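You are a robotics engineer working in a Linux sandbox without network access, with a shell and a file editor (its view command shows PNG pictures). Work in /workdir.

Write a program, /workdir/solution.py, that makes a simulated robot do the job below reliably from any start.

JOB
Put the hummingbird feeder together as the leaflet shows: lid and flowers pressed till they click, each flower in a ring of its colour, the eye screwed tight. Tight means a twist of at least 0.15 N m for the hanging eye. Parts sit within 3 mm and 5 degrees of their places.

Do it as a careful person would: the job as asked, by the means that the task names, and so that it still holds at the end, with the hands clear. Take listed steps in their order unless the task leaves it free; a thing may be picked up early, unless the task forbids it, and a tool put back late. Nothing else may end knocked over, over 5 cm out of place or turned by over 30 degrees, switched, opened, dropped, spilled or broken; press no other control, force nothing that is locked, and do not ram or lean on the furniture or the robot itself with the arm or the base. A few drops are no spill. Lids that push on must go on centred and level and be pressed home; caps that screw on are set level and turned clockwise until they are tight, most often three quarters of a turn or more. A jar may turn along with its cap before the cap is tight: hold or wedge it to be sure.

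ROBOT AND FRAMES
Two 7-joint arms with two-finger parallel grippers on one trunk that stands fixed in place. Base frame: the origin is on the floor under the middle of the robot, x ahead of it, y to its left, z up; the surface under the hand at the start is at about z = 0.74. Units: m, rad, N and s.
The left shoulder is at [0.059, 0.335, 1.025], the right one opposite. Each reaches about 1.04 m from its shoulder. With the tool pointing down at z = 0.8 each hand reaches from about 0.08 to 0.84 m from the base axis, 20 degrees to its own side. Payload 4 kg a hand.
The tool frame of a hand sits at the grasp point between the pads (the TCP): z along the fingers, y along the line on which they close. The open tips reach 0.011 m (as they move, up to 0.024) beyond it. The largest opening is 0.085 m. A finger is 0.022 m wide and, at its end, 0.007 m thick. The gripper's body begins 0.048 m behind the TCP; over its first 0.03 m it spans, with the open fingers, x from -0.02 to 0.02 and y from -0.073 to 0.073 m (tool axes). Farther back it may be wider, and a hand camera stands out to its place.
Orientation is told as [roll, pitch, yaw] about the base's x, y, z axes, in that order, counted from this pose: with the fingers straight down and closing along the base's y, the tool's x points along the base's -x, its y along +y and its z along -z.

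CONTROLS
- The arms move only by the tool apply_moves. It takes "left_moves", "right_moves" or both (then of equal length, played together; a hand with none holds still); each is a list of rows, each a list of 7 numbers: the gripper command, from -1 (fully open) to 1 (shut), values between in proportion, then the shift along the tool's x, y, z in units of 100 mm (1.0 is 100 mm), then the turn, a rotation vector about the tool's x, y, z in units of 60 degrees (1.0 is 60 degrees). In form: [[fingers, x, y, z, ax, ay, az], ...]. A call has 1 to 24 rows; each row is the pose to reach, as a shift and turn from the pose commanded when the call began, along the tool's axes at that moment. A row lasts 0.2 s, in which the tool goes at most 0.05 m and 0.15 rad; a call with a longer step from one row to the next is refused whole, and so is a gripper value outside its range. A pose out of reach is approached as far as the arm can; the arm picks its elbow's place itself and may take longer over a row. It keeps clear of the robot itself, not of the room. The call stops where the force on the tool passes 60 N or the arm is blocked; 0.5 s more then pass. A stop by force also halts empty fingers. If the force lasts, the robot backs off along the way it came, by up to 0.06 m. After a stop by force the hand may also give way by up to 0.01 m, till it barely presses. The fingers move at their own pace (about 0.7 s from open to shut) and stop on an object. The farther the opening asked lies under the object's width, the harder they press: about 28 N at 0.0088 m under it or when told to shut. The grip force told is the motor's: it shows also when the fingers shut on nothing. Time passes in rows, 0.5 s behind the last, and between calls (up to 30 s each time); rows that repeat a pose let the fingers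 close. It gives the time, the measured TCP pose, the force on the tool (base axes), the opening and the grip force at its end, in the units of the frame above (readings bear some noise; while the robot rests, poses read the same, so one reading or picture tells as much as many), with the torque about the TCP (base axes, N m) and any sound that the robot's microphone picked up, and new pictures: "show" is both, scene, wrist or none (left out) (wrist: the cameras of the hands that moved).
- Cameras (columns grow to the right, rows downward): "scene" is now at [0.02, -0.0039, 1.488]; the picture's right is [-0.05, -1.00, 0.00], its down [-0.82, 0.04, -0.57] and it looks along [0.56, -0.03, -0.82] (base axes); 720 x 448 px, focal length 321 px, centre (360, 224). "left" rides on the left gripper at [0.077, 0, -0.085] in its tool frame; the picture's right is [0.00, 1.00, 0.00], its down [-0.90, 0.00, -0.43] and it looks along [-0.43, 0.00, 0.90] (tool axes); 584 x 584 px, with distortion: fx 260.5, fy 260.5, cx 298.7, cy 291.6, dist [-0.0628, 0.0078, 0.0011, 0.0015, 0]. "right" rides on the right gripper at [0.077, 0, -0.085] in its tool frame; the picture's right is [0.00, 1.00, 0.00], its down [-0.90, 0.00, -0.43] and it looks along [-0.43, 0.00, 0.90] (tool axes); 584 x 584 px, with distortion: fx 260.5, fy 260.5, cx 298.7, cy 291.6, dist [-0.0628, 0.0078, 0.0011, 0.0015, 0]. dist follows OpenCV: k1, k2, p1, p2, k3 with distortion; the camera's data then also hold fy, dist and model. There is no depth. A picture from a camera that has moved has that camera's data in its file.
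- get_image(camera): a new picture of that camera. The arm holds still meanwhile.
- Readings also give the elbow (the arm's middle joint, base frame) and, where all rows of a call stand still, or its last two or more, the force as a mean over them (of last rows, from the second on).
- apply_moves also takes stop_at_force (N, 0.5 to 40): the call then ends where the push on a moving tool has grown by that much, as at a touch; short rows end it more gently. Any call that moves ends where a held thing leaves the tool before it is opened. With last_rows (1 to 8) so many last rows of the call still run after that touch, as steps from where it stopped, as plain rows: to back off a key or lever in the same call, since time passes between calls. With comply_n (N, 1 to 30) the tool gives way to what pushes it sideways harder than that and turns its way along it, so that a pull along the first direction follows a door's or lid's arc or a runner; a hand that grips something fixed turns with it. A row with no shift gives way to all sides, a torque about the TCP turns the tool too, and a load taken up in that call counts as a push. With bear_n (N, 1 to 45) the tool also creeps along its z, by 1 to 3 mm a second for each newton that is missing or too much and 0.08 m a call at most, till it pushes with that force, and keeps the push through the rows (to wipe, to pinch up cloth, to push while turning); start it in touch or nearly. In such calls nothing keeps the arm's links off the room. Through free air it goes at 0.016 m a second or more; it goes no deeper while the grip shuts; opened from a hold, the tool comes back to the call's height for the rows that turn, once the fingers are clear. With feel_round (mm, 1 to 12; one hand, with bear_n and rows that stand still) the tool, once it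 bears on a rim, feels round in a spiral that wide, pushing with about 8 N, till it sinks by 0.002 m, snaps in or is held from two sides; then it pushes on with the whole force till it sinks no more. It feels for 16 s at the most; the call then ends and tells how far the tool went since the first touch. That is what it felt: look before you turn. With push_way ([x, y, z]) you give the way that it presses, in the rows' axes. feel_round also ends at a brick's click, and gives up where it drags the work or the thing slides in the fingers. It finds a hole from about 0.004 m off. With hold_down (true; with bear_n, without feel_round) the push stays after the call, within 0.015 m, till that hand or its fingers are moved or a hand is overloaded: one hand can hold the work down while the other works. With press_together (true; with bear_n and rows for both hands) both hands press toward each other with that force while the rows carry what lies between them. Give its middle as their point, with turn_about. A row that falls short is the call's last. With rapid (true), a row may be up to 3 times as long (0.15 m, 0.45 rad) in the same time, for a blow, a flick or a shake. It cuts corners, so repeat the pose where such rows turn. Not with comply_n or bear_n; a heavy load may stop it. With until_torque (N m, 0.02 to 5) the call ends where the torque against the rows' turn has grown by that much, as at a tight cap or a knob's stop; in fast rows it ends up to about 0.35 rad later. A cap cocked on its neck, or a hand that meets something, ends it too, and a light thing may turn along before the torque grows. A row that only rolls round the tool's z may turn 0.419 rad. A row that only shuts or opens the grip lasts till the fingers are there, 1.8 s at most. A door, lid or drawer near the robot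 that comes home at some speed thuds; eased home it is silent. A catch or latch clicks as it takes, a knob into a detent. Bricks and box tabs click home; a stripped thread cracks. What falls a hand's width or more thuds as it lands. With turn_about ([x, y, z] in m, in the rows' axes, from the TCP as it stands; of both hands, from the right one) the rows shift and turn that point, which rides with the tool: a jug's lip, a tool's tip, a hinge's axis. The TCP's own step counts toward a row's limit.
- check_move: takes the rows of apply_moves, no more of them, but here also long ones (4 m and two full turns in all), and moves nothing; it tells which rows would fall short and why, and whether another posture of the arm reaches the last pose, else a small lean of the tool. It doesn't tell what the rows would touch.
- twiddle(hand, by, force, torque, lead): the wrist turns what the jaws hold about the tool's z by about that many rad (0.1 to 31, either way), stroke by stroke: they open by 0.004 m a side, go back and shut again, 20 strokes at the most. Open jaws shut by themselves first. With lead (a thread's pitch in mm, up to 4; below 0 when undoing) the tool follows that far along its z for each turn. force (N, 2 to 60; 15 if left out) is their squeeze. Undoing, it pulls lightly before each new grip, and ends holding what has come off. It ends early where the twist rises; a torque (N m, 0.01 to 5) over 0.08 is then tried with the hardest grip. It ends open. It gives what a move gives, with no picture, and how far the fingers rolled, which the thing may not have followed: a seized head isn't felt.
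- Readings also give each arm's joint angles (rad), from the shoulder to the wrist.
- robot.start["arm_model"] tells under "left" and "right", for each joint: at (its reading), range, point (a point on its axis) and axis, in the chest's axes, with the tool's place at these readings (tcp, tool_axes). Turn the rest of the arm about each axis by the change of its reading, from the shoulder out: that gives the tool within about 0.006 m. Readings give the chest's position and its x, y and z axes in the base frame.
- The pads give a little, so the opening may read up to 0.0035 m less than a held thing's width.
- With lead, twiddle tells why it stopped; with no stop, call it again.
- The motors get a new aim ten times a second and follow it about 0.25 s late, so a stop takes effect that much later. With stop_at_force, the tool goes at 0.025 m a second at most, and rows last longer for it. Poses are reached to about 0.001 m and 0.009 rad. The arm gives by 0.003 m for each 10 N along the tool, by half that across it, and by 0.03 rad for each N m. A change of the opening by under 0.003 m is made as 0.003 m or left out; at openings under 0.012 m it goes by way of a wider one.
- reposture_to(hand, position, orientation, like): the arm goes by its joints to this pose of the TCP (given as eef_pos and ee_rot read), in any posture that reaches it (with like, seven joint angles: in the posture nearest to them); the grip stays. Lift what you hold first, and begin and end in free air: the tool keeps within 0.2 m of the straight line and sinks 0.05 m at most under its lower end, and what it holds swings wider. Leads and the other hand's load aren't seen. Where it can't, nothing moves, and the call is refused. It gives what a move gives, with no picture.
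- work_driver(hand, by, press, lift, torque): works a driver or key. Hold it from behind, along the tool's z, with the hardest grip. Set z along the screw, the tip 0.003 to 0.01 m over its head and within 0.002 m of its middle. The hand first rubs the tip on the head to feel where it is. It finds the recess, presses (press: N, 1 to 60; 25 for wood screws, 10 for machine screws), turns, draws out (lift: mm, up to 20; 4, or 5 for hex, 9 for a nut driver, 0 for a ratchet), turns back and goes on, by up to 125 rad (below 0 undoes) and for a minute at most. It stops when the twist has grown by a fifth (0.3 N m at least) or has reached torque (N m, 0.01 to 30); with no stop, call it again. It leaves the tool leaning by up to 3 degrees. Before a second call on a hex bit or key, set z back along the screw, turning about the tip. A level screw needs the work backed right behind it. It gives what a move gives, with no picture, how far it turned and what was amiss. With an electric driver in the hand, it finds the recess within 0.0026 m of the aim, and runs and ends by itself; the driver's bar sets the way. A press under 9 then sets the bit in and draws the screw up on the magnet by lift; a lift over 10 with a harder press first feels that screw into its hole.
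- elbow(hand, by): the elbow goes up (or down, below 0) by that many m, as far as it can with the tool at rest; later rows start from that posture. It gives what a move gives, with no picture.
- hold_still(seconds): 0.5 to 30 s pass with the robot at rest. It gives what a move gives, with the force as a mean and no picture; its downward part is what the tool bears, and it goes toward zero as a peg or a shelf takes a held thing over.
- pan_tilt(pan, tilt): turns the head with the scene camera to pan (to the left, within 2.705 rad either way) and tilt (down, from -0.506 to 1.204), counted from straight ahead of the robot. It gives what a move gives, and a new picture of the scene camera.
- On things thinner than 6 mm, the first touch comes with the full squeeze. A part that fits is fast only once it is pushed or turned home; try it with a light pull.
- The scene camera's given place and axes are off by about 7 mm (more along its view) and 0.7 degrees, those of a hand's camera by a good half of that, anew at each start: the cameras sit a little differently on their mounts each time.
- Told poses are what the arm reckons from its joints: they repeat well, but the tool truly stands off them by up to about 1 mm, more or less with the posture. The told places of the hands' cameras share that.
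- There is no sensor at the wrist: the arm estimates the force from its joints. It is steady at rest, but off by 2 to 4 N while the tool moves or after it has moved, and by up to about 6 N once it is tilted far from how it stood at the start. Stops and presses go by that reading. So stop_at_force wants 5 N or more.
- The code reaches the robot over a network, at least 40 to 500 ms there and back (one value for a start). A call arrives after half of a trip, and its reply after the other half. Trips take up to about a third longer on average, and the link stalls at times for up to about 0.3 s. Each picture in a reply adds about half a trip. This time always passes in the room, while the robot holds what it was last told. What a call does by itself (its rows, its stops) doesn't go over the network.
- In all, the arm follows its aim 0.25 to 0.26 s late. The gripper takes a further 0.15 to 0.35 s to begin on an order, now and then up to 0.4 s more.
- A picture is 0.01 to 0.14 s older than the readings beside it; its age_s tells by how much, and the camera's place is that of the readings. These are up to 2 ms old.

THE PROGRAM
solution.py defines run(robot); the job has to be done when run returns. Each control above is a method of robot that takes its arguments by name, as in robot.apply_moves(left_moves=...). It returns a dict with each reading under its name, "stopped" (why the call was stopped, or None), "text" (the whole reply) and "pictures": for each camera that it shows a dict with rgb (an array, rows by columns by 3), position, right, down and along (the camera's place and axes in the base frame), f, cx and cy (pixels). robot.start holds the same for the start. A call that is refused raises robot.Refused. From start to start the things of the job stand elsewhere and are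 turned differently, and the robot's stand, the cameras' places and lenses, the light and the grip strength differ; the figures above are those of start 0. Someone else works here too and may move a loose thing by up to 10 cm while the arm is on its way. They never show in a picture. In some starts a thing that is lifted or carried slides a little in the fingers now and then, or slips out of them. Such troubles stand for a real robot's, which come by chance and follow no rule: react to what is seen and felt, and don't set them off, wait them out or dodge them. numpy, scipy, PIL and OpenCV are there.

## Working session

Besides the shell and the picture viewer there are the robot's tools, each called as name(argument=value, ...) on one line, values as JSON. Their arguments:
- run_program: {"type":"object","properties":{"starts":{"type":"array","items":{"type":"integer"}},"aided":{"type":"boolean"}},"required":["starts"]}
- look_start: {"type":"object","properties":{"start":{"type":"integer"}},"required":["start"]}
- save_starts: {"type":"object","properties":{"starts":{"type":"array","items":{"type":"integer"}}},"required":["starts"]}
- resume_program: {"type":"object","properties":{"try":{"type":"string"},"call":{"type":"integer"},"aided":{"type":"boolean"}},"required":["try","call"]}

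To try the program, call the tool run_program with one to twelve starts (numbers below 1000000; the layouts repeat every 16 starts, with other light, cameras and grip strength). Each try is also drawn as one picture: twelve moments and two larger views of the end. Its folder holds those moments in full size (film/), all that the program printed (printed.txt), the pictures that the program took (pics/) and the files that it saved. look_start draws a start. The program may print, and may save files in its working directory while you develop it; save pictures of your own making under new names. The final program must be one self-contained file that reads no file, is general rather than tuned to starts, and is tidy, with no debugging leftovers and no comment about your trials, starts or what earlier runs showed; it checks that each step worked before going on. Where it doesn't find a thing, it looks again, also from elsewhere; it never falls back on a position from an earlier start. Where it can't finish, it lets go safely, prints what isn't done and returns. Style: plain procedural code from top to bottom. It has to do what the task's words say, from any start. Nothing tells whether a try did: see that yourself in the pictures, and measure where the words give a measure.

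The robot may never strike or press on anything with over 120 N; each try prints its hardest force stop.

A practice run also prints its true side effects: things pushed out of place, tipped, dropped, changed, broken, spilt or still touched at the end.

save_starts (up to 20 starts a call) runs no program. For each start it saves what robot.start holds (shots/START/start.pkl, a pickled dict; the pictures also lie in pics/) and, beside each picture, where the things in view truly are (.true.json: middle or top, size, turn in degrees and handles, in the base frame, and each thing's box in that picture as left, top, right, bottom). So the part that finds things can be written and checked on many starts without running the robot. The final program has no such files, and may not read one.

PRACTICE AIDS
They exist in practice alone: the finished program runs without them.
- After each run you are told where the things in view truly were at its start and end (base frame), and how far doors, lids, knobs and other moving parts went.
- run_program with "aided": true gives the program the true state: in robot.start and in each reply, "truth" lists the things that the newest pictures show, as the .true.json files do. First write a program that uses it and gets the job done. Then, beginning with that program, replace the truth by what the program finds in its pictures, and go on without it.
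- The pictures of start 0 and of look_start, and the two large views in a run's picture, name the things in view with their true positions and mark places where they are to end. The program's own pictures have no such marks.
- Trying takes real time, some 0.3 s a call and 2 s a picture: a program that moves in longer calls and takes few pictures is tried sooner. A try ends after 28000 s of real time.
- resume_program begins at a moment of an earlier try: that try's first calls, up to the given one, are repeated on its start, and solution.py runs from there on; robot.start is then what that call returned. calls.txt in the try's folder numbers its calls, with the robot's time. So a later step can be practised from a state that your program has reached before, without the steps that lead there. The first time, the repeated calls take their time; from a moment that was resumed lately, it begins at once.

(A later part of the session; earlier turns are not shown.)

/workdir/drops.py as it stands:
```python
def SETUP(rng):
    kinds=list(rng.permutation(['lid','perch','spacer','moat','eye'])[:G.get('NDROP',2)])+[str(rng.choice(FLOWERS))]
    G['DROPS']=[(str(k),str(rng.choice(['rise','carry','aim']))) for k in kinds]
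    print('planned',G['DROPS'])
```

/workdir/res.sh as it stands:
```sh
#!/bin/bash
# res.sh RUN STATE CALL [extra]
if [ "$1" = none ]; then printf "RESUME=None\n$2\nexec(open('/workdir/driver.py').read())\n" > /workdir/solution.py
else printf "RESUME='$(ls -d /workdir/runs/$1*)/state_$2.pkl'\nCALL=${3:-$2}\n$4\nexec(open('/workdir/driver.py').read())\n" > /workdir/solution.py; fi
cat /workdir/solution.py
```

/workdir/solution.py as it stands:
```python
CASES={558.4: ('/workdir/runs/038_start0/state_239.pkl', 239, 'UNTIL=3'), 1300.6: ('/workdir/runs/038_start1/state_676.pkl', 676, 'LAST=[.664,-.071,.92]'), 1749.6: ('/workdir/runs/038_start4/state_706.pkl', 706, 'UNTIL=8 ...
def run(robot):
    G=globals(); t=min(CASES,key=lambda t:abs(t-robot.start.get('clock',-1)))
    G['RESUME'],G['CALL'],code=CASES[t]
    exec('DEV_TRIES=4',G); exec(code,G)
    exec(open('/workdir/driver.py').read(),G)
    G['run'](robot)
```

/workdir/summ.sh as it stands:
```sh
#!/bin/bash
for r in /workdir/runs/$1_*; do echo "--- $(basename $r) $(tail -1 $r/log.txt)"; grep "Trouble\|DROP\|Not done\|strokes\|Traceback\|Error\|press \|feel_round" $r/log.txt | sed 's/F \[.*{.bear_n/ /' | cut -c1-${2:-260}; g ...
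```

```bash
cd /workdir && rm -rf src_041 && cp -r src src_041 && ./res.sh none "DEV_TRIES=4;exec(open('/workdir/drops.py').read())" && cat dev.py | head -80
```

```text
RESUME=None
DEV_TRIES=4;exec(open('/workdir/drops.py').read())
exec(open('/workdir/driver.py').read())
import glob,pickle,time,json,os
import numpy as np
np.set_printoptions(precision=4,suppress=True,linewidth=170)
def source(): return ''.join(open(f).read() for f in sorted(glob.glob('/workdir/src/*.py')))
class Proxy:
    def __init__(s,robot,verbose=1):
        s._r=robot; s.start=robot.start; s.Refused=robot.Refused; s.log=[]; s.trace=[]; s.last=robot.start; s.verbose=verbose; s.n=0; s.tag=''; s.extra=lambda h:{}
    def __getattr__(s,name):
        f=getattr(s._r,name)
        def g(**kw):
            s.n+=1
            try: r=f(**kw)
            except s.Refused as e:
                s.n-=1; print('      REFUSED',name,str(e)[:300],{k:np.round(v,2).tolist() for k,v in kw.items() if k in('position','like')},s.last.get(str(kw.get('hand'))+'_joint angles')); raise
            if 'left_eef_pos' in r: s.last=r; s.trace.append((s.n,name,s.tag,{k:v for k,v in r.items() if k.endswith(('elbow','angles','eef_pos','ee_rot'))}))
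            for c,p in (r.get('pictures') or {}).items():
                s.log.append(dict(n=s.n,tag=s.tag,h=c,pic=p,r={k:v for k,v in s.last.items() if k not in('pictures','text','arm_model','truth')},truth=r.get('truth'),**s.extra(c)))
            if name!='get_image' and name!='check_move':
                h=kw.get('hand') or ('left' if 'left_moves' in kw else 'right')
                extra={k:v for k,v in r.items() if k not in s.start and 'joints allow' not in k and 'mean force' not in k and k not in('pictures','truth') and not k.startswith('stopped') and 'still pressing' not in k and 'hardest press' not in k and 'stops so far' not in k}
                if s.verbose>1 or (s.verbose and (r['stopped'] or extra)):
                    opt={k:v for k,v in kw.items() if k in('stop_at_force','bear_n','feel_round','until_torque')}
                    print(f"    #{s.n} {r['clock']:.1f} {name[:5]} {h[0]} p",r[h+'_eef_pos'],'F',r[h+'_ft_force'],'w',r[h+'_gripper_width'],r[h+'_grasp_force'],opt or '',(r['stopped'] or '').replace('the force on the tool changed by as much as was asked','FORCE').split('; the commanded')[0][:130],extra or '')
            return r
        return g
    def save(s):
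        import cv2
        for e in s.log:
            if 'rgb' in e['pic']:
                p=dict(e['pic']); p['png']=cv2.imencode('.png',p.pop('rgb'))[1]; e['pic']=p
        pickle.dump(s.log,open('log.pkl','wb')); pickle.dump(s.trace,open('trace.pkl','wb'))
def load(run):
    import cv2
    L=pickle.load(open(sorted(glob.glob(f'/workdir/runs/{run}*'))[0]+'/log.pkl','rb'))
    for e in L:
        if 'png' in e['pic']: e['pic']['rgb']=cv2.imdecode(e['pic'].pop('png'),1)
    return L
NAMES={'feeder dish':'dish','red feeder lid':'lid','yellow feeder flower':'yellow flower','white feeder flower':'white flower','perch ring':'perch','spacer tube':'spacer','ant moat':'moat','hanging eye':'eye'}
def mkview(G,pic,r,h,mount=None,held=None):
    from types import SimpleNamespace as NS
    G['bot'].reply=r; G['bot'].held={h:held}; G['bot'].mount={h:np.eye(4) if mount is None else mount}
    G['bot'].robot=NS(get_image=lambda camera:{'pictures':{h:pic}})
    return G['look'](h)
```

run_program(starts=[0,1,2,3,4,5,6,7,8,9,10,11])

```text
start 0: the program ran to its end; ended at 1808 s after 844 calls; force stops 0; side effects: none; picture: runs/041_start0/film.png
truly, at the start (base frame, m): feeder dish middle [0.507, 0.003, 0.8], turned -112.0 degrees; perch ring middle [0.556, -0.292, 0.746], turned -13.0 degrees; spacer tube middle [0.72, 0.039, 0.757], turned -150.0 degrees; ant moat middle [0.758, -0.244, 0.752], turned 132.0 degrees; red feeder lid middle [0.423, 0.205, 0.752], turned -12.0 degrees; yellow feeder flower middle [0.707, -0.045, 0.752], turned -5.0 degrees; white feeder flower middle [0.62, 0.186, 0.752], turned -42.0 degrees; yellow feeder flower middle [0.652, -0.054, 0.752], turned 109.0 degrees; white feeder flower middle [0.57, 0.258, 0.752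], turned 76.0 degrees; yellow feeder flower middle [0.659, 0.313, 0.752], turned 57.0 degrees; white feeder flower middle [0.742, -0.16, 0.752], turned -108.0 degrees; hanging eye middle [0.501, -0.127, 0.749], turned -176.0 degrees; flower rack middle [0.71, 0.17, 0.748], turned -90.0 degrees; thumb nut middle [0.6, -0.5, 0.747], turned -90.0 degrees; leaflet middle [0.929, -0.04, 0.873], turned -90.0 degrees
truly, at the end (base frame, m): feeder dish middle [0.515, 0.004, 0.8], turned -113.0 degrees; perch ring middle [0.516, 0.003, 0.782], turned -122.0 degrees; ant moat middle [0.515, 0.003, 0.837], turned -45.0 degrees; red feeder lid middle [0.515, 0.004, 0.778], turned 119.0 degrees; yellow feeder flower middle [0.491, 0.047, 0.777], turned -66.0 degrees; white feeder flower middle [0.465, 0.005, 0.777], turned -43.0 degrees; yellow feeder flower middle [0.489, -0.039, 0.777], turned 111.0 degrees; white feeder flower middle [0.541, 0.046, 0.777], turned -75.0 degrees; yellow feeder flower middle [0.565, 0.002, 0.777], turned 56.0 degrees; white feeder flower middle [0.539, -0.04, 0.777], turned 13.0 degrees; hanging eye middle [0.515, 0.004, 0.872], turned 122.0 degrees; lamp crown middle [0.5, -0.525, 0.776], turned -90.0 degrees
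3 troubles; The feeder is complete.

start 1: the program ran to its end; ended at 1934 s after 1009 calls; force stops 0; side effects: none; picture: runs/041_start1/film.png
truly, at the start (base frame, m): feeder dish middle [0.469, -0.045, 0.8], turned 148.0 degrees; perch ring middle [0.463, -0.291, 0.746], turned -156.0 degrees; spacer tube middle [0.705, -0.129, 0.757], turned -175.0 degrees; ant moat middle [0.683, -0.255, 0.752], turned 85.0 degrees; red feeder lid middle [0.466, 0.231, 0.752], turned 65.0 degrees; yellow feeder flower middle [0.636, -0.021, 0.752], turned -9.0 degrees; white feeder flower middle [0.677, 0.348, 0.752], turned -173.0 degrees; yellow feeder flower middle [0.653, -0.183, 0.752], turned -21.0 degrees; white feeder flower middle [0.616, 0.266, 0.752], turned -153.0 degrees; yellow feeder flower middle [0.563, 0.096, 0.752], turned -35.0 degrees; white feeder flower middle [0.684, 0.024, 0.752], turned 155.0 degrees; hanging eye middle [0.68, -0.079, 0.749], turned 69.0 degrees; flower rack middle [0.71, 0.17, 0.748], turned -90.0 degrees
truly, at the end (base frame, m): feeder dish middle [0.432, -0.036, 0.8], turned 147.0 degrees; perch ring middle [0.434, -0.036, 0.782], turned -91.0 degrees; spacer tube middle [0.432, -0.036, 0.807], turned -163.0 degrees; ant moat middle [0.433, -0.036, 0.837], turned 27.0 degrees; red feeder lid middle [0.432, -0.036, 0.778], turned 29.0 degrees; yellow feeder flower middle [0.389, -0.011, 0.777], turned -41.0 degrees; white feeder flower middle [0.433, 0.014, 0.777], turned 52.0 degrees; yellow feeder flower middle [0.476, -0.012, 0.777], turned 9.0 degrees; white feeder flower middle [0.389, -0.061, 0.777], turned -154.0 degrees; yellow feeder flower middle [0.432, -0.086, 0.777], turned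 71.0 degrees; white feeder flower middle [0.475, -0.062, 0.777], turned -93.0 degrees; hanging eye middle [0.432, -0.036, 0.873], turned -64.0 degrees; lamp crown middle [0.5, -0.525, 0.776], turned -90.0 degrees
6 troubles; The feeder is complete.

start 2: the program ran to its end; ended at 2289 s after 1084 calls; force stops 0; side effects: none; picture: runs/041_start2/film.png
truly, at the start (base frame, m): feeder dish middle [0.488, -0.02, 0.8], turned -107.0 degrees; perch ring middle [0.367, -0.265, 0.746], turned 99.0 degrees; spacer tube middle [0.642, -0.112, 0.757], turned -8.0 degrees; ant moat middle [0.641, -0.214, 0.752], turned -129.0 degrees; red feeder lid middle [0.546, 0.243, 0.752], turned -26.0 degrees; yellow feeder flower middle [0.684, 0.299, 0.752], turned 151.0 degrees; white feeder flower middle [0.588, 0.103, 0.752], turned -91.0 degrees; yellow feeder flower middle [0.733, 0.063, 0.752], turned -79.0 degrees; white feeder flower middle [0.702, 0.383, 0.752], turned 63.0 degrees; yellow feeder flower middle [0.61, 0.0, 0.752], turned 71.0 degrees; white feeder flower middle [0.67, 0.056, 0.752], turned 147.0 degrees; hanging eye middle [0.76, -0.274, 0.749], turned 128.0 degrees; flower rack middle [0.71, 0.17, 0.748], turned -90.0 degrees
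truly, at the end (base frame, m): feeder dish middle [0.493, -0.019, 0.8], turned -108.0 degrees; perch ring middle [0.493, -0.02, 0.782], turned 74.0 degrees; ant moat middle [0.493, -0.019, 0.837], turned 151.0 degrees; red feeder lid middle [0.493, -0.019, 0.778], turned 74.0 degrees; yellow feeder flower middle [0.506, 0.029, 0.777], turned 16.0 degrees; white feeder flower middle [0.458, 0.017, 0.777], turned -136.0 degrees; yellow feeder flower middle [0.528, -0.055, 0.777], turned -49.0 degrees; white feeder flower middle [0.541, -0.007, 0.777], turned -102.0 degrees; yellow feeder flower middle [0.444, -0.031, 0.777], turned 121.0 degrees; white feeder flower middle [0.479, -0.067, 0.777], turned -122.0 degrees; hanging eye middle [0.493, -0.019, 0.873], turned -169.0 degrees; lamp crown middle [0.5, -0.525, 0.776], turned -90.0 degrees
5 troubles; The feeder is complete.

start 3: the program ran to its end; ended at 1731 s after 895 calls; force stops 0; side effects: none; picture: runs/041_start3/film.png
truly, at the start (base frame, m): feeder dish middle [0.508, 0.119, 0.8], turned -80.0 degrees; perch ring middle [0.463, -0.171, 0.746], turned 65.0 degrees; spacer tube middle [0.68, 0.153, 0.757], turned 29.0 degrees; ant moat middle [0.671, -0.199, 0.752], turned 154.0 degrees; red feeder lid middle [0.408, 0.312, 0.752], turned -16.0 degrees; yellow feeder flower middle [0.682, 0.008, 0.752], turned -43.0 degrees; white feeder flower middle [0.796, 0.271, 0.752], turned -105.0 degrees; yellow feeder flower middle [0.627, 0.281, 0.752], turned -79.0 degrees; white feeder flower middle [0.707, 0.105, 0.752], turned -168.0 degrees; yellow feeder flower middle [0.627, 0.137, 0.752], turned 81.0 degrees; white feeder flower middle [0.636, 0.088, 0.752],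 turned -150.0 degrees; hanging eye middle [0.73, -0.283, 0.749], turned 154.0 degrees; flower rack middle [0.71, 0.27, 0.748], turned -90.0 degrees
truly, at the end (base frame, m): perch ring middle [0.56, 0.139, 0.782], turned -166.0 degrees; ant moat middle [0.559, 0.139, 0.837], turned 103.0 degrees; red feeder lid middle [0.559, 0.139, 0.778], turned -46.0 degrees; yellow feeder flower middle [0.594, 0.103, 0.777], turned 93.0 degrees; white feeder flower middle [0.607, 0.151, 0.777], turned 108.0 degrees; yellow feeder flower middle [0.511, 0.126, 0.777], turned -67.0 degrees; white feeder flower middle [0.524, 0.174, 0.777], turned 131.0 degrees; yellow feeder flower middle [0.572, 0.187, 0.777], turned 95.0 degrees; white feeder flower middle [0.546, 0.09, 0.777], turned 97.0 degrees; hanging eye middle [0.559, 0.139, 0.873], turned 163.0 degrees; lamp crown middle [0.5, -0.425, 0.776], turned -90.0 degrees; lamp tank middle [0.55, -0.62, 0.831], turned -90.0 degrees
4 troubles; The feeder is complete.

start 4: the program ran to its end; ended at 2210 s after 942 calls; force stops 0; side effects: none; picture: runs/041_start4/film.png
truly, at the start (base frame, m): feeder dish middle [0.5, -0.03, 0.8], turned 115.0 degrees; perch ring middle [0.56, -0.287, 0.746], turned 174.0 degrees; spacer tube middle [0.773, -0.4, 0.757], turned -82.0 degrees; ant moat middle [0.763, -0.17, 0.752], turned 51.0 degrees; red feeder lid middle [0.408, 0.244, 0.752], turned -110.0 degrees; yellow feeder flower middle [0.798, 0.193, 0.752], turned 21.0 degrees; white feeder flower middle [0.635, 0.057, 0.752], turned -21.0 degrees; yellow feeder flower middle [0.718, -0.027, 0.752], turned -91.0 degrees; white feeder flower middle [0.778, -0.076, 0.752], turned -56.0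 degrees; yellow feeder flower middle [0.699, 0.353, 0.752], turned -40.0 degrees; white feeder flower middle [0.599, 0.253, 0.752], turned -163.0 degrees; hanging eye middle [0.683, -0.096, 0.749], turned 91.0 degrees; flower rack middle [0.71, 0.17, 0.748], turned -90.0 degrees; lamp crown middle [0.5, -0.525, 0.776], turned -90.0 degrees; thumb nut middle [0.6, -0.5, 0.747], turned -90.0 degrees
truly, at the end (base frame, m): feeder dish middle [0.466, -0.066, 0.8], turned 123.0 degrees; perch ring middle [0.465, -0.067, 0.782], turned -107.0 degrees; spacer tube middle [0.466, -0.066, 0.808], turned 66.0 degrees; ant moat middle [0.413, -0.007, 0.798], turned 5.0 degrees; red feeder lid middle [0.466, -0.066, 0.778], turned -106.0 degrees; yellow feeder flower middle [0.431, -0.03, 0.777], turned -10.0 degrees; white feeder flower middle [0.48, -0.018, 0.777], turned -142.0 degrees; yellow feeder flower middle [0.451, -0.114, 0.777], turned 80.0 degrees; white feeder flower middle [0.5, -0.102, 0.777], turned 78.0 degrees; yellow feeder flower middle [0.514, -0.055, 0.777], turned 154.0 degrees; white feeder flower middle [0.417, -0.078, 0.777], turned 166.0 degrees; hanging eye middle [0.683, -0.096, 0.749], turned 91.0 degrees; lamp crown middle [0.5, -0.525, 0.776], turned -90.0 degrees
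6 troubles; Not done: moat, eye.

start 5: the program ran to its end; ended at 1962 s after 887 calls; force stops 0; side effects: none; picture: runs/041_start5/film.png
truly, at the start (base frame, m): feeder dish middle [0.455, 0.044, 0.8], turned 113.0 degrees; perch ring middle [0.559, -0.199, 0.746], turned 69.0 degrees; spacer tube middle [0.577, -0.017, 0.757], turned -80.0 degrees; ant moat middle [0.774, -0.243, 0.752], turned 5.0 degrees; red feeder lid middle [0.531, 0.253, 0.752], turned -170.0 degrees; yellow feeder flower middle [0.669, 0.071, 0.752], turned 84.0 degrees; white feeder flower middle [0.758, 0.143, 0.752], turned -109.0 degrees; yellow feeder flower middle [0.796, 0.368, 0.752], turned -124.0 degrees; white feeder flower middle [0.614, 0.095, 0.752], turned 76.0 degrees; yellow feeder flower middle [0.681, 0.233, 0.757], turned -92.0 degrees; white feeder flower middle [0.76, -0.065, 0.752], turned 25.0 degrees; hanging eye middle [0.645, -0.021, 0.749], turned 122.0 degrees; lamp crown middle [0.5, -0.425, 0.776], turned -90.0 degrees; thumb nut middle [0.6, -0.4, 0.747], turned -90.0 degrees; thumb nut middle [0.6, -0.47, 0.747], turned -90.0 degrees; sooty cracked globe middle [0.71, -0.46, 0.795], turned -90.0 degrees
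truly, at the end (base frame, m): feeder dish middle [0.456, 0.042, 0.8], turned 113.0 degrees; perch ring middle [0.456, 0.042, 0.782], turned 180.0 degrees; ant moat middle [0.457, 0.041, 0.837], turned 14.0 degrees; red feeder lid middle [0.456, 0.042, 0.778], turned -60.0 degrees; yellow feeder flower middle [0.481, -0.002, 0.777], turned 113.0 degrees; white feeder flower middle [0.432, 0.085, 0.777], turned -168.0 degrees; yellow feeder flower middle [0.406, 0.042, 0.777], turned -110.0 degrees; white feeder flower middle [0.431, -0.002, 0.777], turned 70.0 degrees; yellow feeder flower middle [0.482, 0.085, 0.777], turned 132.0 degrees; white feeder flower middle [0.506, 0.042, 0.777], turned 174.0 degrees; hanging eye middle [0.456, 0.042, 0.873], turned 72.0 degrees; lamp crown middle [0.5, -0.425, 0.776], turned -90.0 degrees; lamp tank middle [0.55, -0.62, 0.831], turned -90.0 degrees
4 troubles; The feeder is complete.

start 6: the program ran to its end; ended at 2022 s after 933 calls; force stops 0; side effects: none; picture: runs/041_start6/film.png
truly, at the start (base frame, m): feeder dish middle [0.466, 0.143, 0.8], turned -137.0 degrees; perch ring middle [0.513, -0.079, 0.746], turned -92.0 degrees; spacer tube middle [0.732, 0.066, 0.757], turned 161.0 degrees; ant moat middle [0.751, -0.203, 0.752], turned -64.0 degrees; red feeder lid middle [0.509, 0.418, 0.752], turned -138.0 degrees; yellow feeder flower middle [0.604, 0.56, 0.752], turned -179.0 degrees; white feeder flower middle [0.685, 0.202, 0.752], turned 156.0 degrees; yellow feeder flower middle [0.772, 0.184, 0.752], turned -93.0 degrees; white feeder flower middle [0.787, 0.139, 0.752], turned -82.0 degrees; yellow feeder flower middle [0.757, 0.01, 0.752], turned 141.0 degrees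; white feeder flower middle [0.724, 0.147, 0.752], turned -132.0 degrees; hanging eye middle [0.625, 0.131, 0.749], turned -45.0 degrees; flower rack middle [0.71, 0.37, 0.748], turned -90.0 degrees; lamp crown middle [0.5, -0.325, 0.776], turned -90.0 degrees; thumb nut middle [0.6, -0.3, 0.747], turned -90.0 degrees; leaflet middle [0.929, 0.16, 0.873], turned -90.0 degrees
truly, at the end (base frame, m): feeder dish middle [0.468, 0.145, 0.8], turned -136.0 degrees; perch ring middle [0.468, 0.144, 0.782], turned 120.0 degrees; spacer tube middle [0.468, 0.145, 0.808], turned -168.0 degrees; ant moat middle [0.257, 0.235, 0.752], turned 159.0 degrees; red feeder lid middle [0.468, 0.145, 0.778], turned 1.0 degrees; yellow feeder flower middle [0.518, 0.145, 0.777], turned -178.0 degrees; white feeder flower middle [0.492, 0.188, 0.777], turned 37.0 degrees; yellow feeder flower middle [0.443, 0.101, 0.777], turned 60.0 degrees; white feeder flower middle [0.493, 0.102, 0.777], turned 8.0 degrees; yellow feeder flower middle [0.442, 0.188, 0.777], turned 52.0 degrees; white feeder flower middle [0.418, 0.144, 0.777], turned -107.0 degrees; hanging eye middle [0.625, 0.131, 0.749], turned -45.0 degrees; lamp tank middle [0.55, -0.52, 0.831], turned -90.0 degrees; lamp crown middle [0.5, -0.325, 0.776], turned -90.0 degrees; clear globe middle [0.505, -0.69, 0.795], turned -90.0 degrees
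7 troubles; Not done: moat, eye.

start 7: the program ran to its end; ended at 1896 s after 931 calls; force stops 0; side effects: none; picture: runs/041_start7/film.png
truly, at the start (base frame, m): feeder dish middle [0.555, -0.04, 0.8], turned -90.0 degrees; perch ring middle [0.382, -0.26, 0.746], turned 113.0 degrees; spacer tube middle [0.755, -0.145, 0.757], turned 150.0 degrees; ant moat middle [0.695, 0.037, 0.752], turned -13.0 degrees; red feeder lid middle [0.376, 0.124, 0.752], turned 2.0 degrees; yellow feeder flower middle [0.781, 0.058, 0.752], turned -83.0 degrees; white feeder flower middle [0.677, -0.056, 0.752], turned 116.0 degrees; yellow feeder flower middle [0.52, 0.115, 0.752], turned -107.0 degrees; white feeder flower middle [0.593, 0.095, 0.752], turned 87.0 degrees; yellow feeder flower middle [0.696, 0.277, 0.752], turned 16.0 degrees; white feeder flower middle [0.704, -0.122, 0.752], turned -179.0 degrees; hanging eye middle [0.731, -0.251, 0.749], turned -167.0 degrees; flower rack middle [0.71, 0.17, 0.748], turned -90.0 degrees
truly, at the end (base frame, m): feeder dish middle [0.563, -0.038, 0.8], turned -92.0 degrees; perch ring middle [0.565, -0.037, 0.782], turned 28.0 degrees; ant moat middle [0.564, -0.037, 0.837], turned -135.0 degrees; red feeder lid middle [0.563, -0.038, 0.778], turned 148.0 degrees; yellow feeder flower middle [0.562, -0.088, 0.777], turned -9.0 degrees; white feeder flower middle [0.519, -0.061, 0.777], turned 130.0 degrees; yellow feeder flower middle [0.521, -0.011, 0.777], turned 124.0 degrees; white feeder flower middle [0.565, 0.012, 0.777], turned -49.0 degrees; yellow feeder flower middle [0.607, -0.014, 0.777], turned -135.0 degrees; white feeder flower middle [0.606, -0.064, 0.777], turned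 -44.0 degrees; hanging eye middle [0.563, -0.038, 0.873], turned 143.0 degrees; lamp crown middle [0.5, -0.525, 0.776], turned -90.0 degrees
3 troubles; The feeder is complete.

start 8: the program ran to its end; ended at 2069 s after 1037 calls; force stops 0; side effects: none; picture: runs/041_start8/film.png
truly, at the start (base frame, m): feeder dish middle [0.529, -0.051, 0.8], turned -92.0 degrees; perch ring middle [0.525, -0.3, 0.746], turned -97.0 degrees; spacer tube middle [0.721, -0.264, 0.757], turned 94.0 degrees; ant moat middle [0.704, -0.375, 0.752], turned 118.0 degrees; red feeder lid middle [0.434, 0.133, 0.752], turned 167.0 degrees; yellow feeder flower middle [0.731, 0.312, 0.752], turned -4.0 degrees; white feeder flower middle [0.688, -0.038, 0.752], turned -165.0 degrees; yellow feeder flower middle [0.815, 0.213, 0.752], turned 110.0 degrees; white feeder flower middle [0.767, -0.136, 0.752], turned 163.0 degrees; yellow feeder flower middle [0.686, 0.051, 0.752], turned 60.0 degrees; white feeder flower middle [0.61, 0.224, 0.752], turned -26.0 degrees; hanging eye middle [0.699, -0.16, 0.749], turned -105.0 degrees; flower rack middle [0.71, 0.17, 0.748], turned -90.0 degrees; lamp crown middle [0.5, -0.525, 0.776], turned -90.0 degrees; thumb nut middle [0.6, -0.5, 0.747], turned -90.0 degrees
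truly, at the end (base frame, m): feeder dish middle [0.533, -0.1, 0.8], turned -93.0 degrees; perch ring middle [0.534, -0.1, 0.782], turned 164.0 degrees; ant moat middle [0.533, -0.099, 0.837], turned 172.0 degrees; red feeder lid middle [0.533, -0.1, 0.778], turned -76.0 degrees; yellow feeder flower middle [0.545, -0.148, 0.777], turned -82.0 degrees; white feeder flower middle [0.581, -0.114, 0.777], turned -82.0 degrees; yellow feeder flower middle [0.569, -0.065, 0.777], turned -25.0 degrees; white feeder flower middle [0.521, -0.051, 0.777], turned 94.0 degrees; yellow feeder flower middle [0.485, -0.086, 0.777], turned 88.0 degrees; white feeder flower middle [0.497, -0.134, 0.777], turned -13.0 degrees; hanging eye middle [0.533, -0.1, 0.873], turned 144.0 degrees; lamp crown middle [0.5, -0.525, 0.776], turned -90.0 degrees
6 troubles; The feeder is complete.

start 9: the program ran to its end; ended at 1954 s after 897 calls; force stops 0; side effects: none; picture: runs/041_start9/film.png
truly, at the start (base frame, m): feeder dish middle [0.591, -0.061, 0.8], turned 12.0 degrees; perch ring middle [0.505, -0.298, 0.746], turned -61.0 degrees; spacer tube middle [0.671, -0.202, 0.757], turned -151.0 degrees; ant moat middle [0.766, -0.002, 0.752], turned 168.0 degrees; red feeder lid middle [0.417, 0.259, 0.752], turned -92.0 degrees; yellow feeder flower middle [0.465, -0.063, 0.752], turned -86.0 degrees; white feeder flower middle [0.591, 0.147, 0.752], turned 13.0 degrees; yellow feeder flower middle [0.782, -0.156, 0.752], turned 6.0 degrees; white feeder flower middle [0.631, 0.327, 0.752], turned 46.0 degrees; yellow feeder flower middle [0.526, 0.118, 0.752], turned -162.0 degrees; white feeder flower middle [0.759, 0.302, 0.752], turned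 -84.0 degrees; hanging eye middle [0.762, -0.322, 0.749], turned 106.0 degrees; flower rack middle [0.71, 0.17, 0.748], turned -90.0 degrees; thumb nut middle [0.6, -0.5, 0.747], turned -90.0 degrees; lamp crown middle [0.5, -0.525, 0.776], turned -90.0 degrees
truly, at the end (base frame, m): feeder dish middle [0.647, -0.067, 0.8], turned 12.0 degrees; perch ring middle [0.648, -0.067, 0.782], turned 74.0 degrees; spacer tube middle [0.239, -0.469, 0.748], turned 133.0 degrees; ant moat middle [0.766, -0.002, 0.752], turned 168.0 degrees; red feeder lid middle [0.647, -0.067, 0.778], turned -166.0 degrees; yellow feeder flower middle [0.598, -0.079, 0.777], turned -57.0 degrees; white feeder flower middle [0.612, -0.031, 0.777], turned -39.0 degrees; yellow feeder flower middle [0.682, -0.103, 0.777], turned 126.0 degrees; white feeder flower middle [0.695, -0.055, 0.777], turned -62.0 degrees; yellow feeder flower middle [0.66, -0.019, 0.777], turned 78.0 degrees; white feeder flower middle [0.633, -0.115, 0.777], turned -70.0 degrees; hanging eye middle [0.762, -0.322, 0.749], turned 106.0 degrees; lamp crown middle [0.5, -0.525, 0.776], turned -90.0 degrees
7 troubles; Not done: spacer, moat, eye.

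start 10: the program ran to its end; ended at 2292 s after 1015 calls; force stops 0; side effects: none; picture: runs/041_start10/film.png
truly, at the start (base frame, m): feeder dish middle [0.488, -0.07, 0.8], turned 111.0 degrees; perch ring middle [0.558, -0.321, 0.746], turned -93.0 degrees; spacer tube middle [0.724, -0.014, 0.757], turned 152.0 degrees; ant moat middle [0.752, -0.22, 0.752], turned 50.0 degrees; red feeder lid middle [0.495, 0.254, 0.752], turned -42.0 degrees; yellow feeder flower middle [0.599, 0.074, 0.752], turned -148.0 degrees; white feeder flower middle [0.7, 0.334, 0.752], turned -91.0 degrees; yellow feeder flower middle [0.7, -0.078, 0.752], turned 164.0 degrees; white feeder flower middle [0.676, 0.0, 0.752], turned -2.0 degrees; yellow feeder flower middle [0.71, 0.063, 0.752], turned 104.0 degrees; white feeder flower middle [0.723, -0.145, 0.752], turned -108.0 degrees; hanging eye middle [0.726, -0.319, 0.749], turned 139.0 degrees; flower rack middle [0.71, 0.17, 0.748], turned -90.0 degrees; lamp crown middle [0.5, -0.525, 0.776], turned -90.0 degrees; thumb nut middle [0.6, -0.5, 0.747], turned -90.0 degrees; thumb nut middle [0.6, -0.57, 0.747], turned -90.0 degrees
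truly, at the end (base frame, m): feeder dish middle [0.538, -0.083, 0.8], turned 110.0 degrees; perch ring middle [0.536, -0.083, 0.782], turned 164.0 degrees; ant moat middle [0.538, -0.083, 0.837], turned 39.0 degrees; red feeder lid middle [0.538, -0.083, 0.778], turned 44.0 degrees; yellow feeder flower middle [0.483, -0.073, 0.784], turned -125.0 degrees; white feeder flower middle [0.502, -0.118, 0.777], turned 163.0 degrees; yellow feeder flower middle [0.55, -0.132, 0.777], turned -92.0 degrees; white feeder flower middle [0.526, -0.035, 0.777], turned -108.0 degrees; yellow feeder flower middle [0.574, -0.049, 0.777], turned -32.0 degrees; white feeder flower middle [0.586, -0.097, 0.777], turned 42.0 degrees; hanging eye middle [0.538, -0.083, 0.873], turned -3.0 degrees; lamp crown middle [0.5, -0.525, 0.776], turned -90.0 degrees
5 troubles; The feeder is complete.

start 11: the program ran to its end; ended at 2023 s after 970 calls; force stops 0; side effects: none; picture: runs/041_start11/film.png
truly, at the start (base frame, m): feeder dish middle [0.438, -0.022, 0.8], turned -72.0 degrees; perch ring middle [0.489, -0.25, 0.746], turned 99.0 degrees; spacer tube middle [0.613, -0.049, 0.757], turned 5.0 degrees; ant moat middle [0.747, -0.043, 0.752], turned 101.0 degrees; red feeder lid middle [0.506, 0.19, 0.752], turned 179.0 degrees; yellow feeder flower middle [0.678, 0.372, 0.752], turned 70.0 degrees; white feeder flower middle [0.575, 0.346, 0.752], turned -176.0 degrees; yellow feeder flower middle [0.617, 0.0, 0.752], turned -55.0 degrees; white feeder flower middle [0.802, 0.231, 0.752], turned -22.0 degrees; yellow feeder flower middle [0.688, 0.058, 0.752], turned 65.0 degrees; white feeder flower middle [0.677, -0.001, 0.752], turned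 152.0 degrees; hanging eye middle [0.763, -0.218, 0.749], turned 105.0 degrees; flower rack middle [0.71, 0.17, 0.748], turned -90.0 degrees; thumb nut middle [0.6, -0.5, 0.747], turned -90.0 degrees; lamp crown middle [0.5, -0.525, 0.776], turned -90.0 degrees
truly, at the end (base frame, m): feeder dish middle [0.442, -0.02, 0.8], turned -72.0 degrees; perch ring middle [0.442, -0.019, 0.782], turned -75.0 degrees; spacer tube middle [0.442, -0.02, 0.807], turned 37.0 degrees; ant moat middle [0.442, -0.021, 0.837], turned -139.0 degrees; red feeder lid middle [0.442, -0.02, 0.778], turned 165.0 degrees; yellow feeder flower middle [0.394, -0.007, 0.777], turned 55.0 degrees; white feeder flower middle [0.43, 0.029, 0.777], turned 34.0 degrees; yellow feeder flower middle [0.455, -0.068, 0.777], turned -95.0 degrees; white feeder flower middle [0.49, -0.033, 0.777], turned 160.0 degrees; yellow feeder flower middle [0.478, 0.015, 0.777], turned -70.0 degrees; white feeder flower middle [0.407, -0.055, 0.777], turned -163.0 degrees; hanging eye middle [0.442, -0.02, 0.873], turned 118.0 degrees; lamp crown middle [0.5, -0.525, 0.776], turned -90.0 degrees
4 troubles; The feeder is complete.
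```

```bash
cd /workdir; ./summ.sh 041 150 | grep -v strokes
```

```text
--- 041_start0 cpu 58.961498995 clock 1808.2 calls 840
  DROP ('yellow flower', 'rise') [ 0.6473 -0.0547  0.9201]
Trouble: the yellow flower slipped out of the right hand.
  DROP ('spacer', 'rise') [0.7075 0.0368 0.9202]
Trouble: the spacer slipped out of the left hand.
  DROP ('moat', 'aim') [0.3994 0.0326 0.9199]
Trouble: the moat slipped out of the right hand.
--- 041_start1 cpu 69.074755801 clock 1933.7 calls 1001
Trouble: the left hand didn't get the lid.
  DROP ('white flower', 'carry') [0.5044 0.0693 0.92  ]
Trouble: the white flower slipped out of the left hand.
  DROP ('perch', 'aim') [ 0.5304 -0.1442  0.9198]
Trouble: the perch slipped out of the right hand.
    #645 1221.4 apply r p [0.4686, -0.0409, 0.8323]  ': 8, 'feel_round': 4}  {'the right tool went since the first touch': [-0.0002, 0.0005, -0.0001]}
Trouble: the moat slipped out of the right hand.
  DROP ('eye', 'rise') [ 0.6633 -0.0705  0.9209]
Trouble: the eye slipped out of the right hand.
Trouble: the eye lay too near the feeder.
    #902 1719.7 apply l p [0.4323, -0.0399, 0.9056]  ': 8, 'feel_round': 4}  {'the left tool went since the first touch': [0.0007, 0.0007, -0.0025]}
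--- 041_start10 cpu 77.476324187 clock 2292.1 calls 1015
  DROP ('yellow flower', 'carry') [ 0.4207 -0.0719  0.9195]
Trouble: the yellow flower slipped out of the left hand.
  press False
Trouble: the right hand met something beside the yellow flower.
  press False
Trouble: no yellow flower is to be seen.
  press True
  DROP ('perch', 'aim') [ 0.6184 -0.1676  0.9207]
Trouble: the perch slipped out of the right hand.
  DROP ('eye', 'rise') [ 0.7105 -0.3323  0.9205]
Trouble: the eye slipped out of the right hand.
--- 041_start11 cpu 72.054402738 clock 2023.4 calls 961
Trouble: the yellow flower is no longer where it was.
  DROP ('yellow flower', 'carry') [0.5501 0.1045 0.9927]
Trouble: the yellow flower slipped out of the left hand.
  DROP ('spacer', 'carry') [ 0.4703 -0.1351  0.9198]
Trouble: the spacer slipped out of the right hand.
  DROP ('moat', 'rise') [ 0.7401 -0.0418  0.9203]
Trouble: the moat slipped out of the right hand.
    #859 1794.1 apply l p [0.4411, -0.0253, 0.9062]  ': 8, 'feel_round': 4}  {'the left tool went since the first touch': [0.0013, -0.0024, 0.001]}
--- 041_start2 cpu 78.408505397 clock 2288.6 calls 1084
  DROP ('yellow flower', 'carry') [ 0.4181 -0.0217  0.9195]
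Trouble: the yellow flower slipped out of the left hand.
Trouble: the yellow flower is no longer where it was.
Trouble: the perch slipped out of the left hand.
  DROP ('spacer', 'carry') [0.3765 0.0119 0.9194]
Trouble: the spacer slipped out of the right hand.
  DROP ('moat', 'aim') [0.3768 0.0108 0.9198]
Trouble: the moat slipped out of the right hand.
    #979 2055.0 apply l p [0.4894, -0.0203, 0.9048]  ': 8, 'feel_round': 4}  {'the left tool went since the first touch': [-0.0004, 0.0025, -0.0003]}
--- 041_start3 cpu 60.44018169 clock 1730.7 calls 895
  DROP ('lid', 'rise') [0.4035 0.3003 0.92  ]
Trouble: the lid slipped out of the left hand.
  DROP ('white flower', 'rise') [0.6299 0.0913 0.9209]
Trouble: the white flower slipped out of the left hand.
  DROP ('moat', 'aim') [0.3989 0.0917 0.9207]
Trouble: the moat slipped out of the right hand.
Trouble: the moat lay too near the feeder.
--- 041_start4 cpu 71.951844605 clock 2209.4 calls 942
  DROP ('yellow flower', 'rise') [ 0.7121 -0.0291  0.92  ]
Trouble: the yellow flower slipped out of the right hand.
    #222 527.5 apply r p [0.4168, -0.1522, 0.8052]  ': 8, 'feel_round': 4} stopped in row 4 (right hand): it sank and bears again, or is held from two
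  DROP ('perch', 'carry') [ 0.4607 -0.2089  0.9202]
Trouble: the perch slipped out of the right hand.
  DROP ('moat', 'aim') [ 0.3854 -0.0443  0.9197]
Trouble: the moat slipped out of the right hand.
Trouble: no moat is to be seen.
Trouble: no moat is to be seen.
Trouble: no moat is to be seen.
Not done: moat, eye.
--- 041_start5 cpu 62.542388858 clock 1961.9 calls 887
  DROP ('yellow flower', 'aim') [0.4852 0.1575 0.9198]
Trouble: the yellow flower slipped out of the left hand.
Trouble: the left hand didn't get the white flower.
  DROP ('perch', 'carry') [ 0.3554 -0.0157  0.9209]
Trouble: the perch slipped out of the left hand.
  DROP ('moat', 'rise') [ 0.7666 -0.2415  0.9199]
Trouble: the moat slipped out of the right hand.
--- 041_start6 cpu 73.378080473 clock 2021.5 calls 931
  DROP ('lid', 'aim') [ 0.6117 -0.0353  0.9202]
Trouble: the lid slipped out of the left hand.
  DROP ('yellow flower', 'rise') [0.7687 0.1876 0.9204]
Trouble: the yellow flower slipped out of the left hand.
Trouble: the yellow flower slipped out of the left hand.
  DROP ('moat', 'aim') [0.3546 0.1669 0.919 ]
Trouble: the moat slipped out of the right hand.
Trouble: the left arm finds no way there.
Trouble: the left arm finds no way there.
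Trouble: the left arm finds no way there.
Not done: moat, eye.
--- 041_start7 cpu 61.826389782 clock 1895.7 calls 923
  DROP ('yellow flower', 'carry') [ 0.444  -0.0104  0.9198]
Trouble: the yellow flower slipped out of the right hand.
  DROP ('spacer', 'carry') [ 0.4467 -0.0096  0.9197]
Trouble: the spacer slipped out of the right hand.
  press True
  DROP ('moat', 'carry') [ 0.4439 -0.039   0.9205]
Trouble: the moat slipped out of the left hand.
    #753 1518.0 apply r p [0.551, -0.0343, 0.8581]  ': 8, 'feel_round': 4} stopped in row 4 (right hand): it sank and bears again, or is held from two
  press True
    #827 1670.8 apply l p [0.5614, -0.0379, 0.9058]  ': 8, 'feel_round': 4}  {'the left tool went since the first touch': [0.0017, 0.0017, -0.0001]}
--- 041_start8 cpu 73.94606027 clock 2068.7 calls 1032
  DROP ('white flower', 'carry') [0.5329 0.0621 0.9195]
Trouble: the white flower slipped out of the left hand.
Trouble: the left hand met something beside the white flower.
Trouble: the right hand didn't get the white flower.
Trouble: the white flower lay too near the feeder.
    #622 1260.2 apply r p [0.5879, -0.1251, 0.8058]  ': 8, 'feel_round': 4} stopped in row 4 (right hand): it sank and bears again, or is held from tw
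  DROP ('spacer', 'aim') [ 0.4318 -0.0418  0.9201]
Trouble: the spacer slipped out of the right hand.
  DROP ('moat', 'rise') [ 0.6949 -0.3711  0.9202]
Trouble: the moat slipped out of the right hand.
    #935 1856.8 apply l p [0.5327, -0.1011, 0.9031]  ': 8, 'feel_round': 4} stopped in row 4 (left hand): it sank and bears again, or is held from two
--- 041_start9 cpu 72.668872679 clock 1953.7 calls 896
  DROP ('yellow flower', 'aim') [ 0.5219 -0.0622  0.9198]
Trouble: the yellow flower slipped out of the right hand.
Trouble: the right hand didn't get the white flower.
Trouble: the white flower slipped out of the left hand.
    #554 1185.8 apply r p [0.6477, -0.0535, 0.8044]  ': 8, 'feel_round': 4} stopped in row 4 (right hand): it sank and bears again, or is held from tw
  DROP ('spacer', 'aim') [ 0.4888 -0.0328  0.9202]
Trouble: the spacer slipped out of the right hand.
Trouble: the spacer lay too near the feeder.
Trouble: the spacer slipped out of the left hand.
Trouble: the right arm finds no way there.
Not done: spacer, moat, eye.
```

```bash
cd /workdir && grep -v "match " runs/041_start10/log.txt | cut -c1-210 | head -120
```

```text
planned [('perch', 'aim'), ('eye', 'rise'), ('yellow flower', 'carry')]
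== #0 t=0 lid
  survey  [('dish', 0.49, -0.07), ('lid', 0.5, 0.25), ('perch', 0.56, -0.32), ('spacer', 0.5, -0.44), ('yellow', 0.7, -0.08), ('eye', 0.73, -0.32), ('white ', 0.73, -0.15), ('moat', 0.76, -0.22), ('yellow', 0.6
  mount left [ 1.4  2.1 -0.4] [-1.8 -2.7 -0.8]
  examine True dish at [ 0.488 -0.071  0.8  ] tilt 0 turn 0
  examine True lid at [0.495 0.253 0.752] tilt 0 turn 78
  pick left b-86 l38
  again lid at [0.495 0.254 0.752] tilt 0 turn 78
  width 0.0268
  held lid at [ 0.368 -0.265  0.894] tilt 0 turn 165 moved [-0.9 -0.9  0. ]
  aim left b0 l38 dish at [ 0.488 -0.071  0.8  ] tilt 0 turn 0
    #88 201.1 apply l p [0.4795, -0.0703, 0.8059] F [0.0, -1.1, 0.3] w 0.0268 31.5 {'stop_at_force': 7} stopped in row 23 (left hand): FORCE 
  lower above 1.5
    #89 202.9 apply l p [0.4791, -0.0709, 0.8047] F [0.1, -0.4, -1.2] w 0.0268 31.5 {'stop_at_force': 20} stopped in row 5 (left hand): FORCE {'heard': 'snap'}
    #90 204.8 apply l p [0.4808, -0.0707, 0.8045] F [-0.2, -0.8, -2.2] w 0.0268 31.8 {'stop_at_force': 20} stopped in row 4 (left hand): FORCE 
  on feeder lid at [ 0.491 -0.072  0.778] tilt 0 turn 45 000000
The lid is in place.
== #99 t=223 yellow flower
  mount right [0.  3.5 5.3] [ 2.6  0.5 -0.1]
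  examine True yellow flower at [0.599 0.073 0.752] tilt 0 turn 0
  pick left b0 l20
  again yellow flower at [0.598 0.073 0.752] tilt 0 turn 0
  width 0.0256
  DROP ('yellow flower', 'carry') [ 0.4207 -0.0719  0.9195]
    #155 347.8 apply l p [0.4207, -0.0719, 0.9195] F [-1.4, 0.5, -2.5] w 0.0316 0.1   {'heard': 'thud'}
Trouble: the yellow flower slipped out of the left hand.
== #157 t=351 yellow flower
  survey  [('perch', 0.56, -0.32), ('spacer', 0.49, -0.44), ('yellow', 0.7, -0.08), ('white ', 0.72, -0.15), ('eye', 0.72, -0.32), ('moat', 0.75, -0.22), ('yellow', 0.71, 0.06), ('white ', 0.68, -0.0), ('spacer
  on feeder yellow flower at [ 0.443 -0.059  0.777] tilt 0 turn 0 001000
    #196 457.5 apply r p [0.4433, -0.059, 0.8249] F [0.6, -0.5, 0.8] w 0.0 25.5 {'stop_at_force': 7} stopped in row 17 (right hand): FORCE 
    #197 458.9 apply r p [0.4435, -0.0585, 0.825] F [0.9, -0.1, 0.0] w 0.0 25.7 {'stop_at_force': 7} stopped in row 2 (right hand): FORCE 
  press False
  examine True yellow flower at [ 0.437 -0.064  0.782] tilt 53 turn 137
  pick right b47 l-14
  again yellow flower at [ 0.438 -0.064  0.782] tilt 53 turn 137
    #215 501.6 apply r p [0.448, -0.0522, 0.8411] F [-0.2, -1.1, 0.6] w 0.0432 0.1 {'stop_at_force': 7} stopped in row 4 (right hand): FORCE 
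    #216 503.0 apply r p [0.4483, -0.0523, 0.8413] F [-0.1, -1.1, 1.0] w 0.0432 0.0 {'stop_at_force': 7} stopped in row 2 (right hand): FORCE 
Trouble: the right hand met something beside the yellow flower.
== #217 t=504 yellow flower
  survey  [('perch', 0.56, -0.32), ('spacer', 0.49, -0.44), ('yellow', 0.7, -0.08), ('white ', 0.72, -0.15), ('eye', 0.72, -0.32), ('moat', 0.75, -0.22), ('yellow', 0.71, 0.06), ('white ', 0.68, -0.0), ('spacer
  on feeder yellow flower at [ 0.443 -0.058  0.777] tilt 0 turn 0 001000
    #252 590.4 apply r p [0.4434, -0.0575, 0.8248] F [0.8, -0.9, -0.8] w 0.0 25.8 {'stop_at_force': 7} stopped in row 17 (right hand): FORCE 
    #253 591.7 apply r p [0.4435, -0.0583, 0.825] F [1.7, -0.7, 0.9] w 0.0 25.3 {'stop_at_force': 7} stopped in row 2 (right hand): FORCE 
  press False
  examine True yellow flower at [ 0.7   -0.078  0.752] tilt 0 turn 0
  pick right b-15 l38
  again yellow flower at [ 0.7   -0.078  0.752] tilt 0 turn 0
  width 0.026
  held yellow flower at [ 0.492 -0.176  0.892] tilt 0 turn 105 moved [ 0.7  0.2 -0. ]
  aim right b90 l38 lid at [ 0.491 -0.071  0.778] tilt 0 turn 45
    #286 658.1 apply r p [0.5042, -0.1307, 0.8063] F [-0.3, -0.6, -0.1] w 0.026 31.9 {'stop_at_force': 7} stopped in row 6 (right hand): FORCE 
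  lower above 1.1
    #287 659.9 apply r p [0.5041, -0.1315, 0.8052] F [0.2, -1.1, 0.3] w 0.026 31.6 {'stop_at_force': 18} stopped in row 4 (right hand): FORCE {'heard': 'snap'}
    #288 661.5 apply r p [0.5042, -0.1315, 0.8052] F [0.3, -1.7, 0.1] w 0.026 31.6 {'stop_at_force': 18} stopped in row 3 (right hand): FORCE 
  on feeder yellow flower at [ 0.443 -0.06   0.777] tilt 0 turn 0 001010
The yellow flower is in place.
== #297 t=675 yellow flower
  examine False yellow flower at [ 0.443 -0.058  0.777] tilt 0 turn 0
  examine True yellow flower at [0.71  0.062 0.752] tilt 0 turn 0
  pick left b15 l38
  again yellow flower at [0.71  0.062 0.752] tilt 0 turn 0
  width 0.026
  held yellow flower at [0.543 0.018 0.892] tilt 0 turn -135 moved [-0.1 -1.2 -0. ]
  aim left b-119 l38 lid at [ 0.491 -0.073  0.778] tilt 0 turn 45
    #333 752.9 apply l p [0.532, -0.027, 0.8061] F [-1.4, 1.0, 3.3] w 0.026 32.1 {'stop_at_force': 7} stopped in row 7 (left hand): FORCE 
  lower above 1.0
    #334 754.8 apply l p [0.532, -0.0263, 0.8044] F [-2.1, 0.9, 0.6] w 0.026 31.8 {'stop_at_force': 18} stopped in row 5 (left hand): FORCE {'heard': 'snap'}
    #335 756.5 apply l p [0.5323, -0.0268, 0.8043] F [-1.4, 0.9, 0.9] w 0.026 31.8 {'stop_at_force': 18} stopped in row 4 (left hand): FORCE 
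  on feeder yellow flower at [ 0.527 -0.037  0.777] tilt 0 turn 0 101010
The yellow flower is in place.
== #345 t=778 yellow flower
  survey {'wide': False} [('perch', 0.56, -0.32), ('spacer', 0.49, -0.44), ('white ', 0.72, -0.15), ('eye', 0.72, -0.32), ('moat', 0.75, -0.22), ('white ', 0.68, -0.0), ('spacer', 0.72, -0.01), ('white ', 0.7, 
  survey {'wide': True} [('perch', 0.56, -0.32), ('eye', 0.72, -0.33), ('white ', 0.68, 0.0), ('white ', 0.72, -0.15), ('spacer', 0.72, -0.02), ('moat', 0.75, -0.22), ('white ', 0.7, 0.34)]
  examine True white flower at [ 0.676 -0.001  0.752] tilt 0 turn 0
  examine True white flower at [ 0.723 -0.146  0.752] tilt 0 turn 0
  examine True eye at [ 0.724 -0.321  0.75 ] tilt 108 turn 137
  examine True white flower at [0.7   0.333 0.752] tilt 0 turn 0
  SHIFT -16
  PINCH [ 0.4911 -0.0721  0.852 ] 0.007
Trouble: no yellow flower is to be seen.
== #449 t=1032 yellow flower
  survey  [('perch', 0.56, -0.32), ('spacer', 0.49, -0.44), ('white ', 0.72, -0.15), ('eye', 0.72, -0.32), ('moat', 0.75, -0.22), ('white ', 0.68, -0.0), ('spacer', 0.72, -0.01), ('white ', 0.7, 0.33), ('white 
  on feeder yellow flower at [ 0.546 -0.133  0.777] tilt 0 turn 0 101010
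    #484 1118.6 apply r p [0.5455, -0.1325, 0.8127] F [-1.8, -0.3, 0.5] w 0.0 21.8 {'stop_at_force': 7} stopped in row 19 (right hand): FORCE 
  press True
The yellow flower is in place.
== #486 t=1122 white flower
  examine True white flower at [ 0.676 -0.001  0.752] tilt 0 turn 0
  pick left b15 l38
  again white flower at [ 0.676 -0.001  0.752] tilt 0 turn 0
  width 0.0256
  held white flower at [0.535 0.02  0.893] tilt 0 turn -106 moved [-0.1 -1.4  0. ]
  aim left b-89 l38 lid at [ 0.534 -0.085  0.778] tilt 0 turn 45
    #520 1193.7 apply l p [0.5211, -0.0246, 0.8057] F [-0.5, 0.7, 1.3] w 0.0256 32.2 {'stop_at_force': 7} stopped in row 6 (left hand): FORCE 
  lower above 1.5
    #521 1195.4 apply l p [0.5213, -0.0241, 0.8043] F [-0.9, 0.3, 1.1] w 0.0256 32.0 {'stop_at_force': 18} stopped in row 4 (left hand): FORCE {'heard': 'snap'}
    #522 1197.0 apply l p [0.5215, -0.0239, 0.8044] F [0.3, -0.7, -0.9] w 0.0256 32.0 {'stop_at_force': 18} stopped in row 4 (left hand): FORCE 
  on feeder white flower at [ 0.521 -0.036  0.777] tilt 0 turn 0 111010
The white flower is in place.
== #533 t=1220 white flower
  examine True white flower at [ 0.723 -0.146  0.752] tilt 0 turn 0
  pick right b0 l20
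  again white flower at [ 0.723 -0.147  0.752] tilt 0 turn 0
  width 0.026
    #556 1265.9 elbow r p [0.5951, -0.1198, 0.9204] F [-0.5, 0.5, -1.1] w 0.026 32.3   {'right hand out of reach, approached as far as the arm can': 'row 1'}
  held white flower at [ 0.59  -0.116  0.892] tilt 0 turn 150 moved [-0.6  1.6 -0. ]
  aim right b150 l20 lid at [ 0.534 -0.084  0.778] tilt 0 turn 45
    #564 1280.3 apply r p [0.5882, -0.1013, 0.8065] F [-0.8, 0.0, -0.6] w 0.026 31.6 {'stop_at_force': 7} stopped in row 7 (right hand): FORCE 
  lower above 1.1
    #565 1282.1 apply r p [0.5889, -0.1009, 0.8052] F [-0.3, -0.3, -0.9] w 0.026 31.7 {'stop_at_force': 18} stopped in row 5 (right hand): FORCE {'heard': 'snap'}
    #566 1283.8 apply r p [0.5891, -0.1009, 0.8052] F [-0.8, -0.9, -0.6] w 0.026 32.3 {'stop_at_force': 18} stopped in row 4 (right hand): FORCE 
  on feeder white flower at [ 0.584 -0.097  0.777] tilt 0 turn 0 111011
The white flower is in place.
== #575 t=1299 white flower
  examine True white flower at [0.7   0.333 0.752] tilt 0 turn 0
  pick left b0 l0
  again white flower at [0.699 0.333 0.752] tilt 0 turn 0
  width 0.026
  held white flower at [ 0.555 -0.011  0.894] tilt 0 turn -105 moved [-0.1 -1.6  0. ]
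  aim left b-105 l0 lid at [ 0.536 -0.085  0.778] tilt 0 turn 45
```

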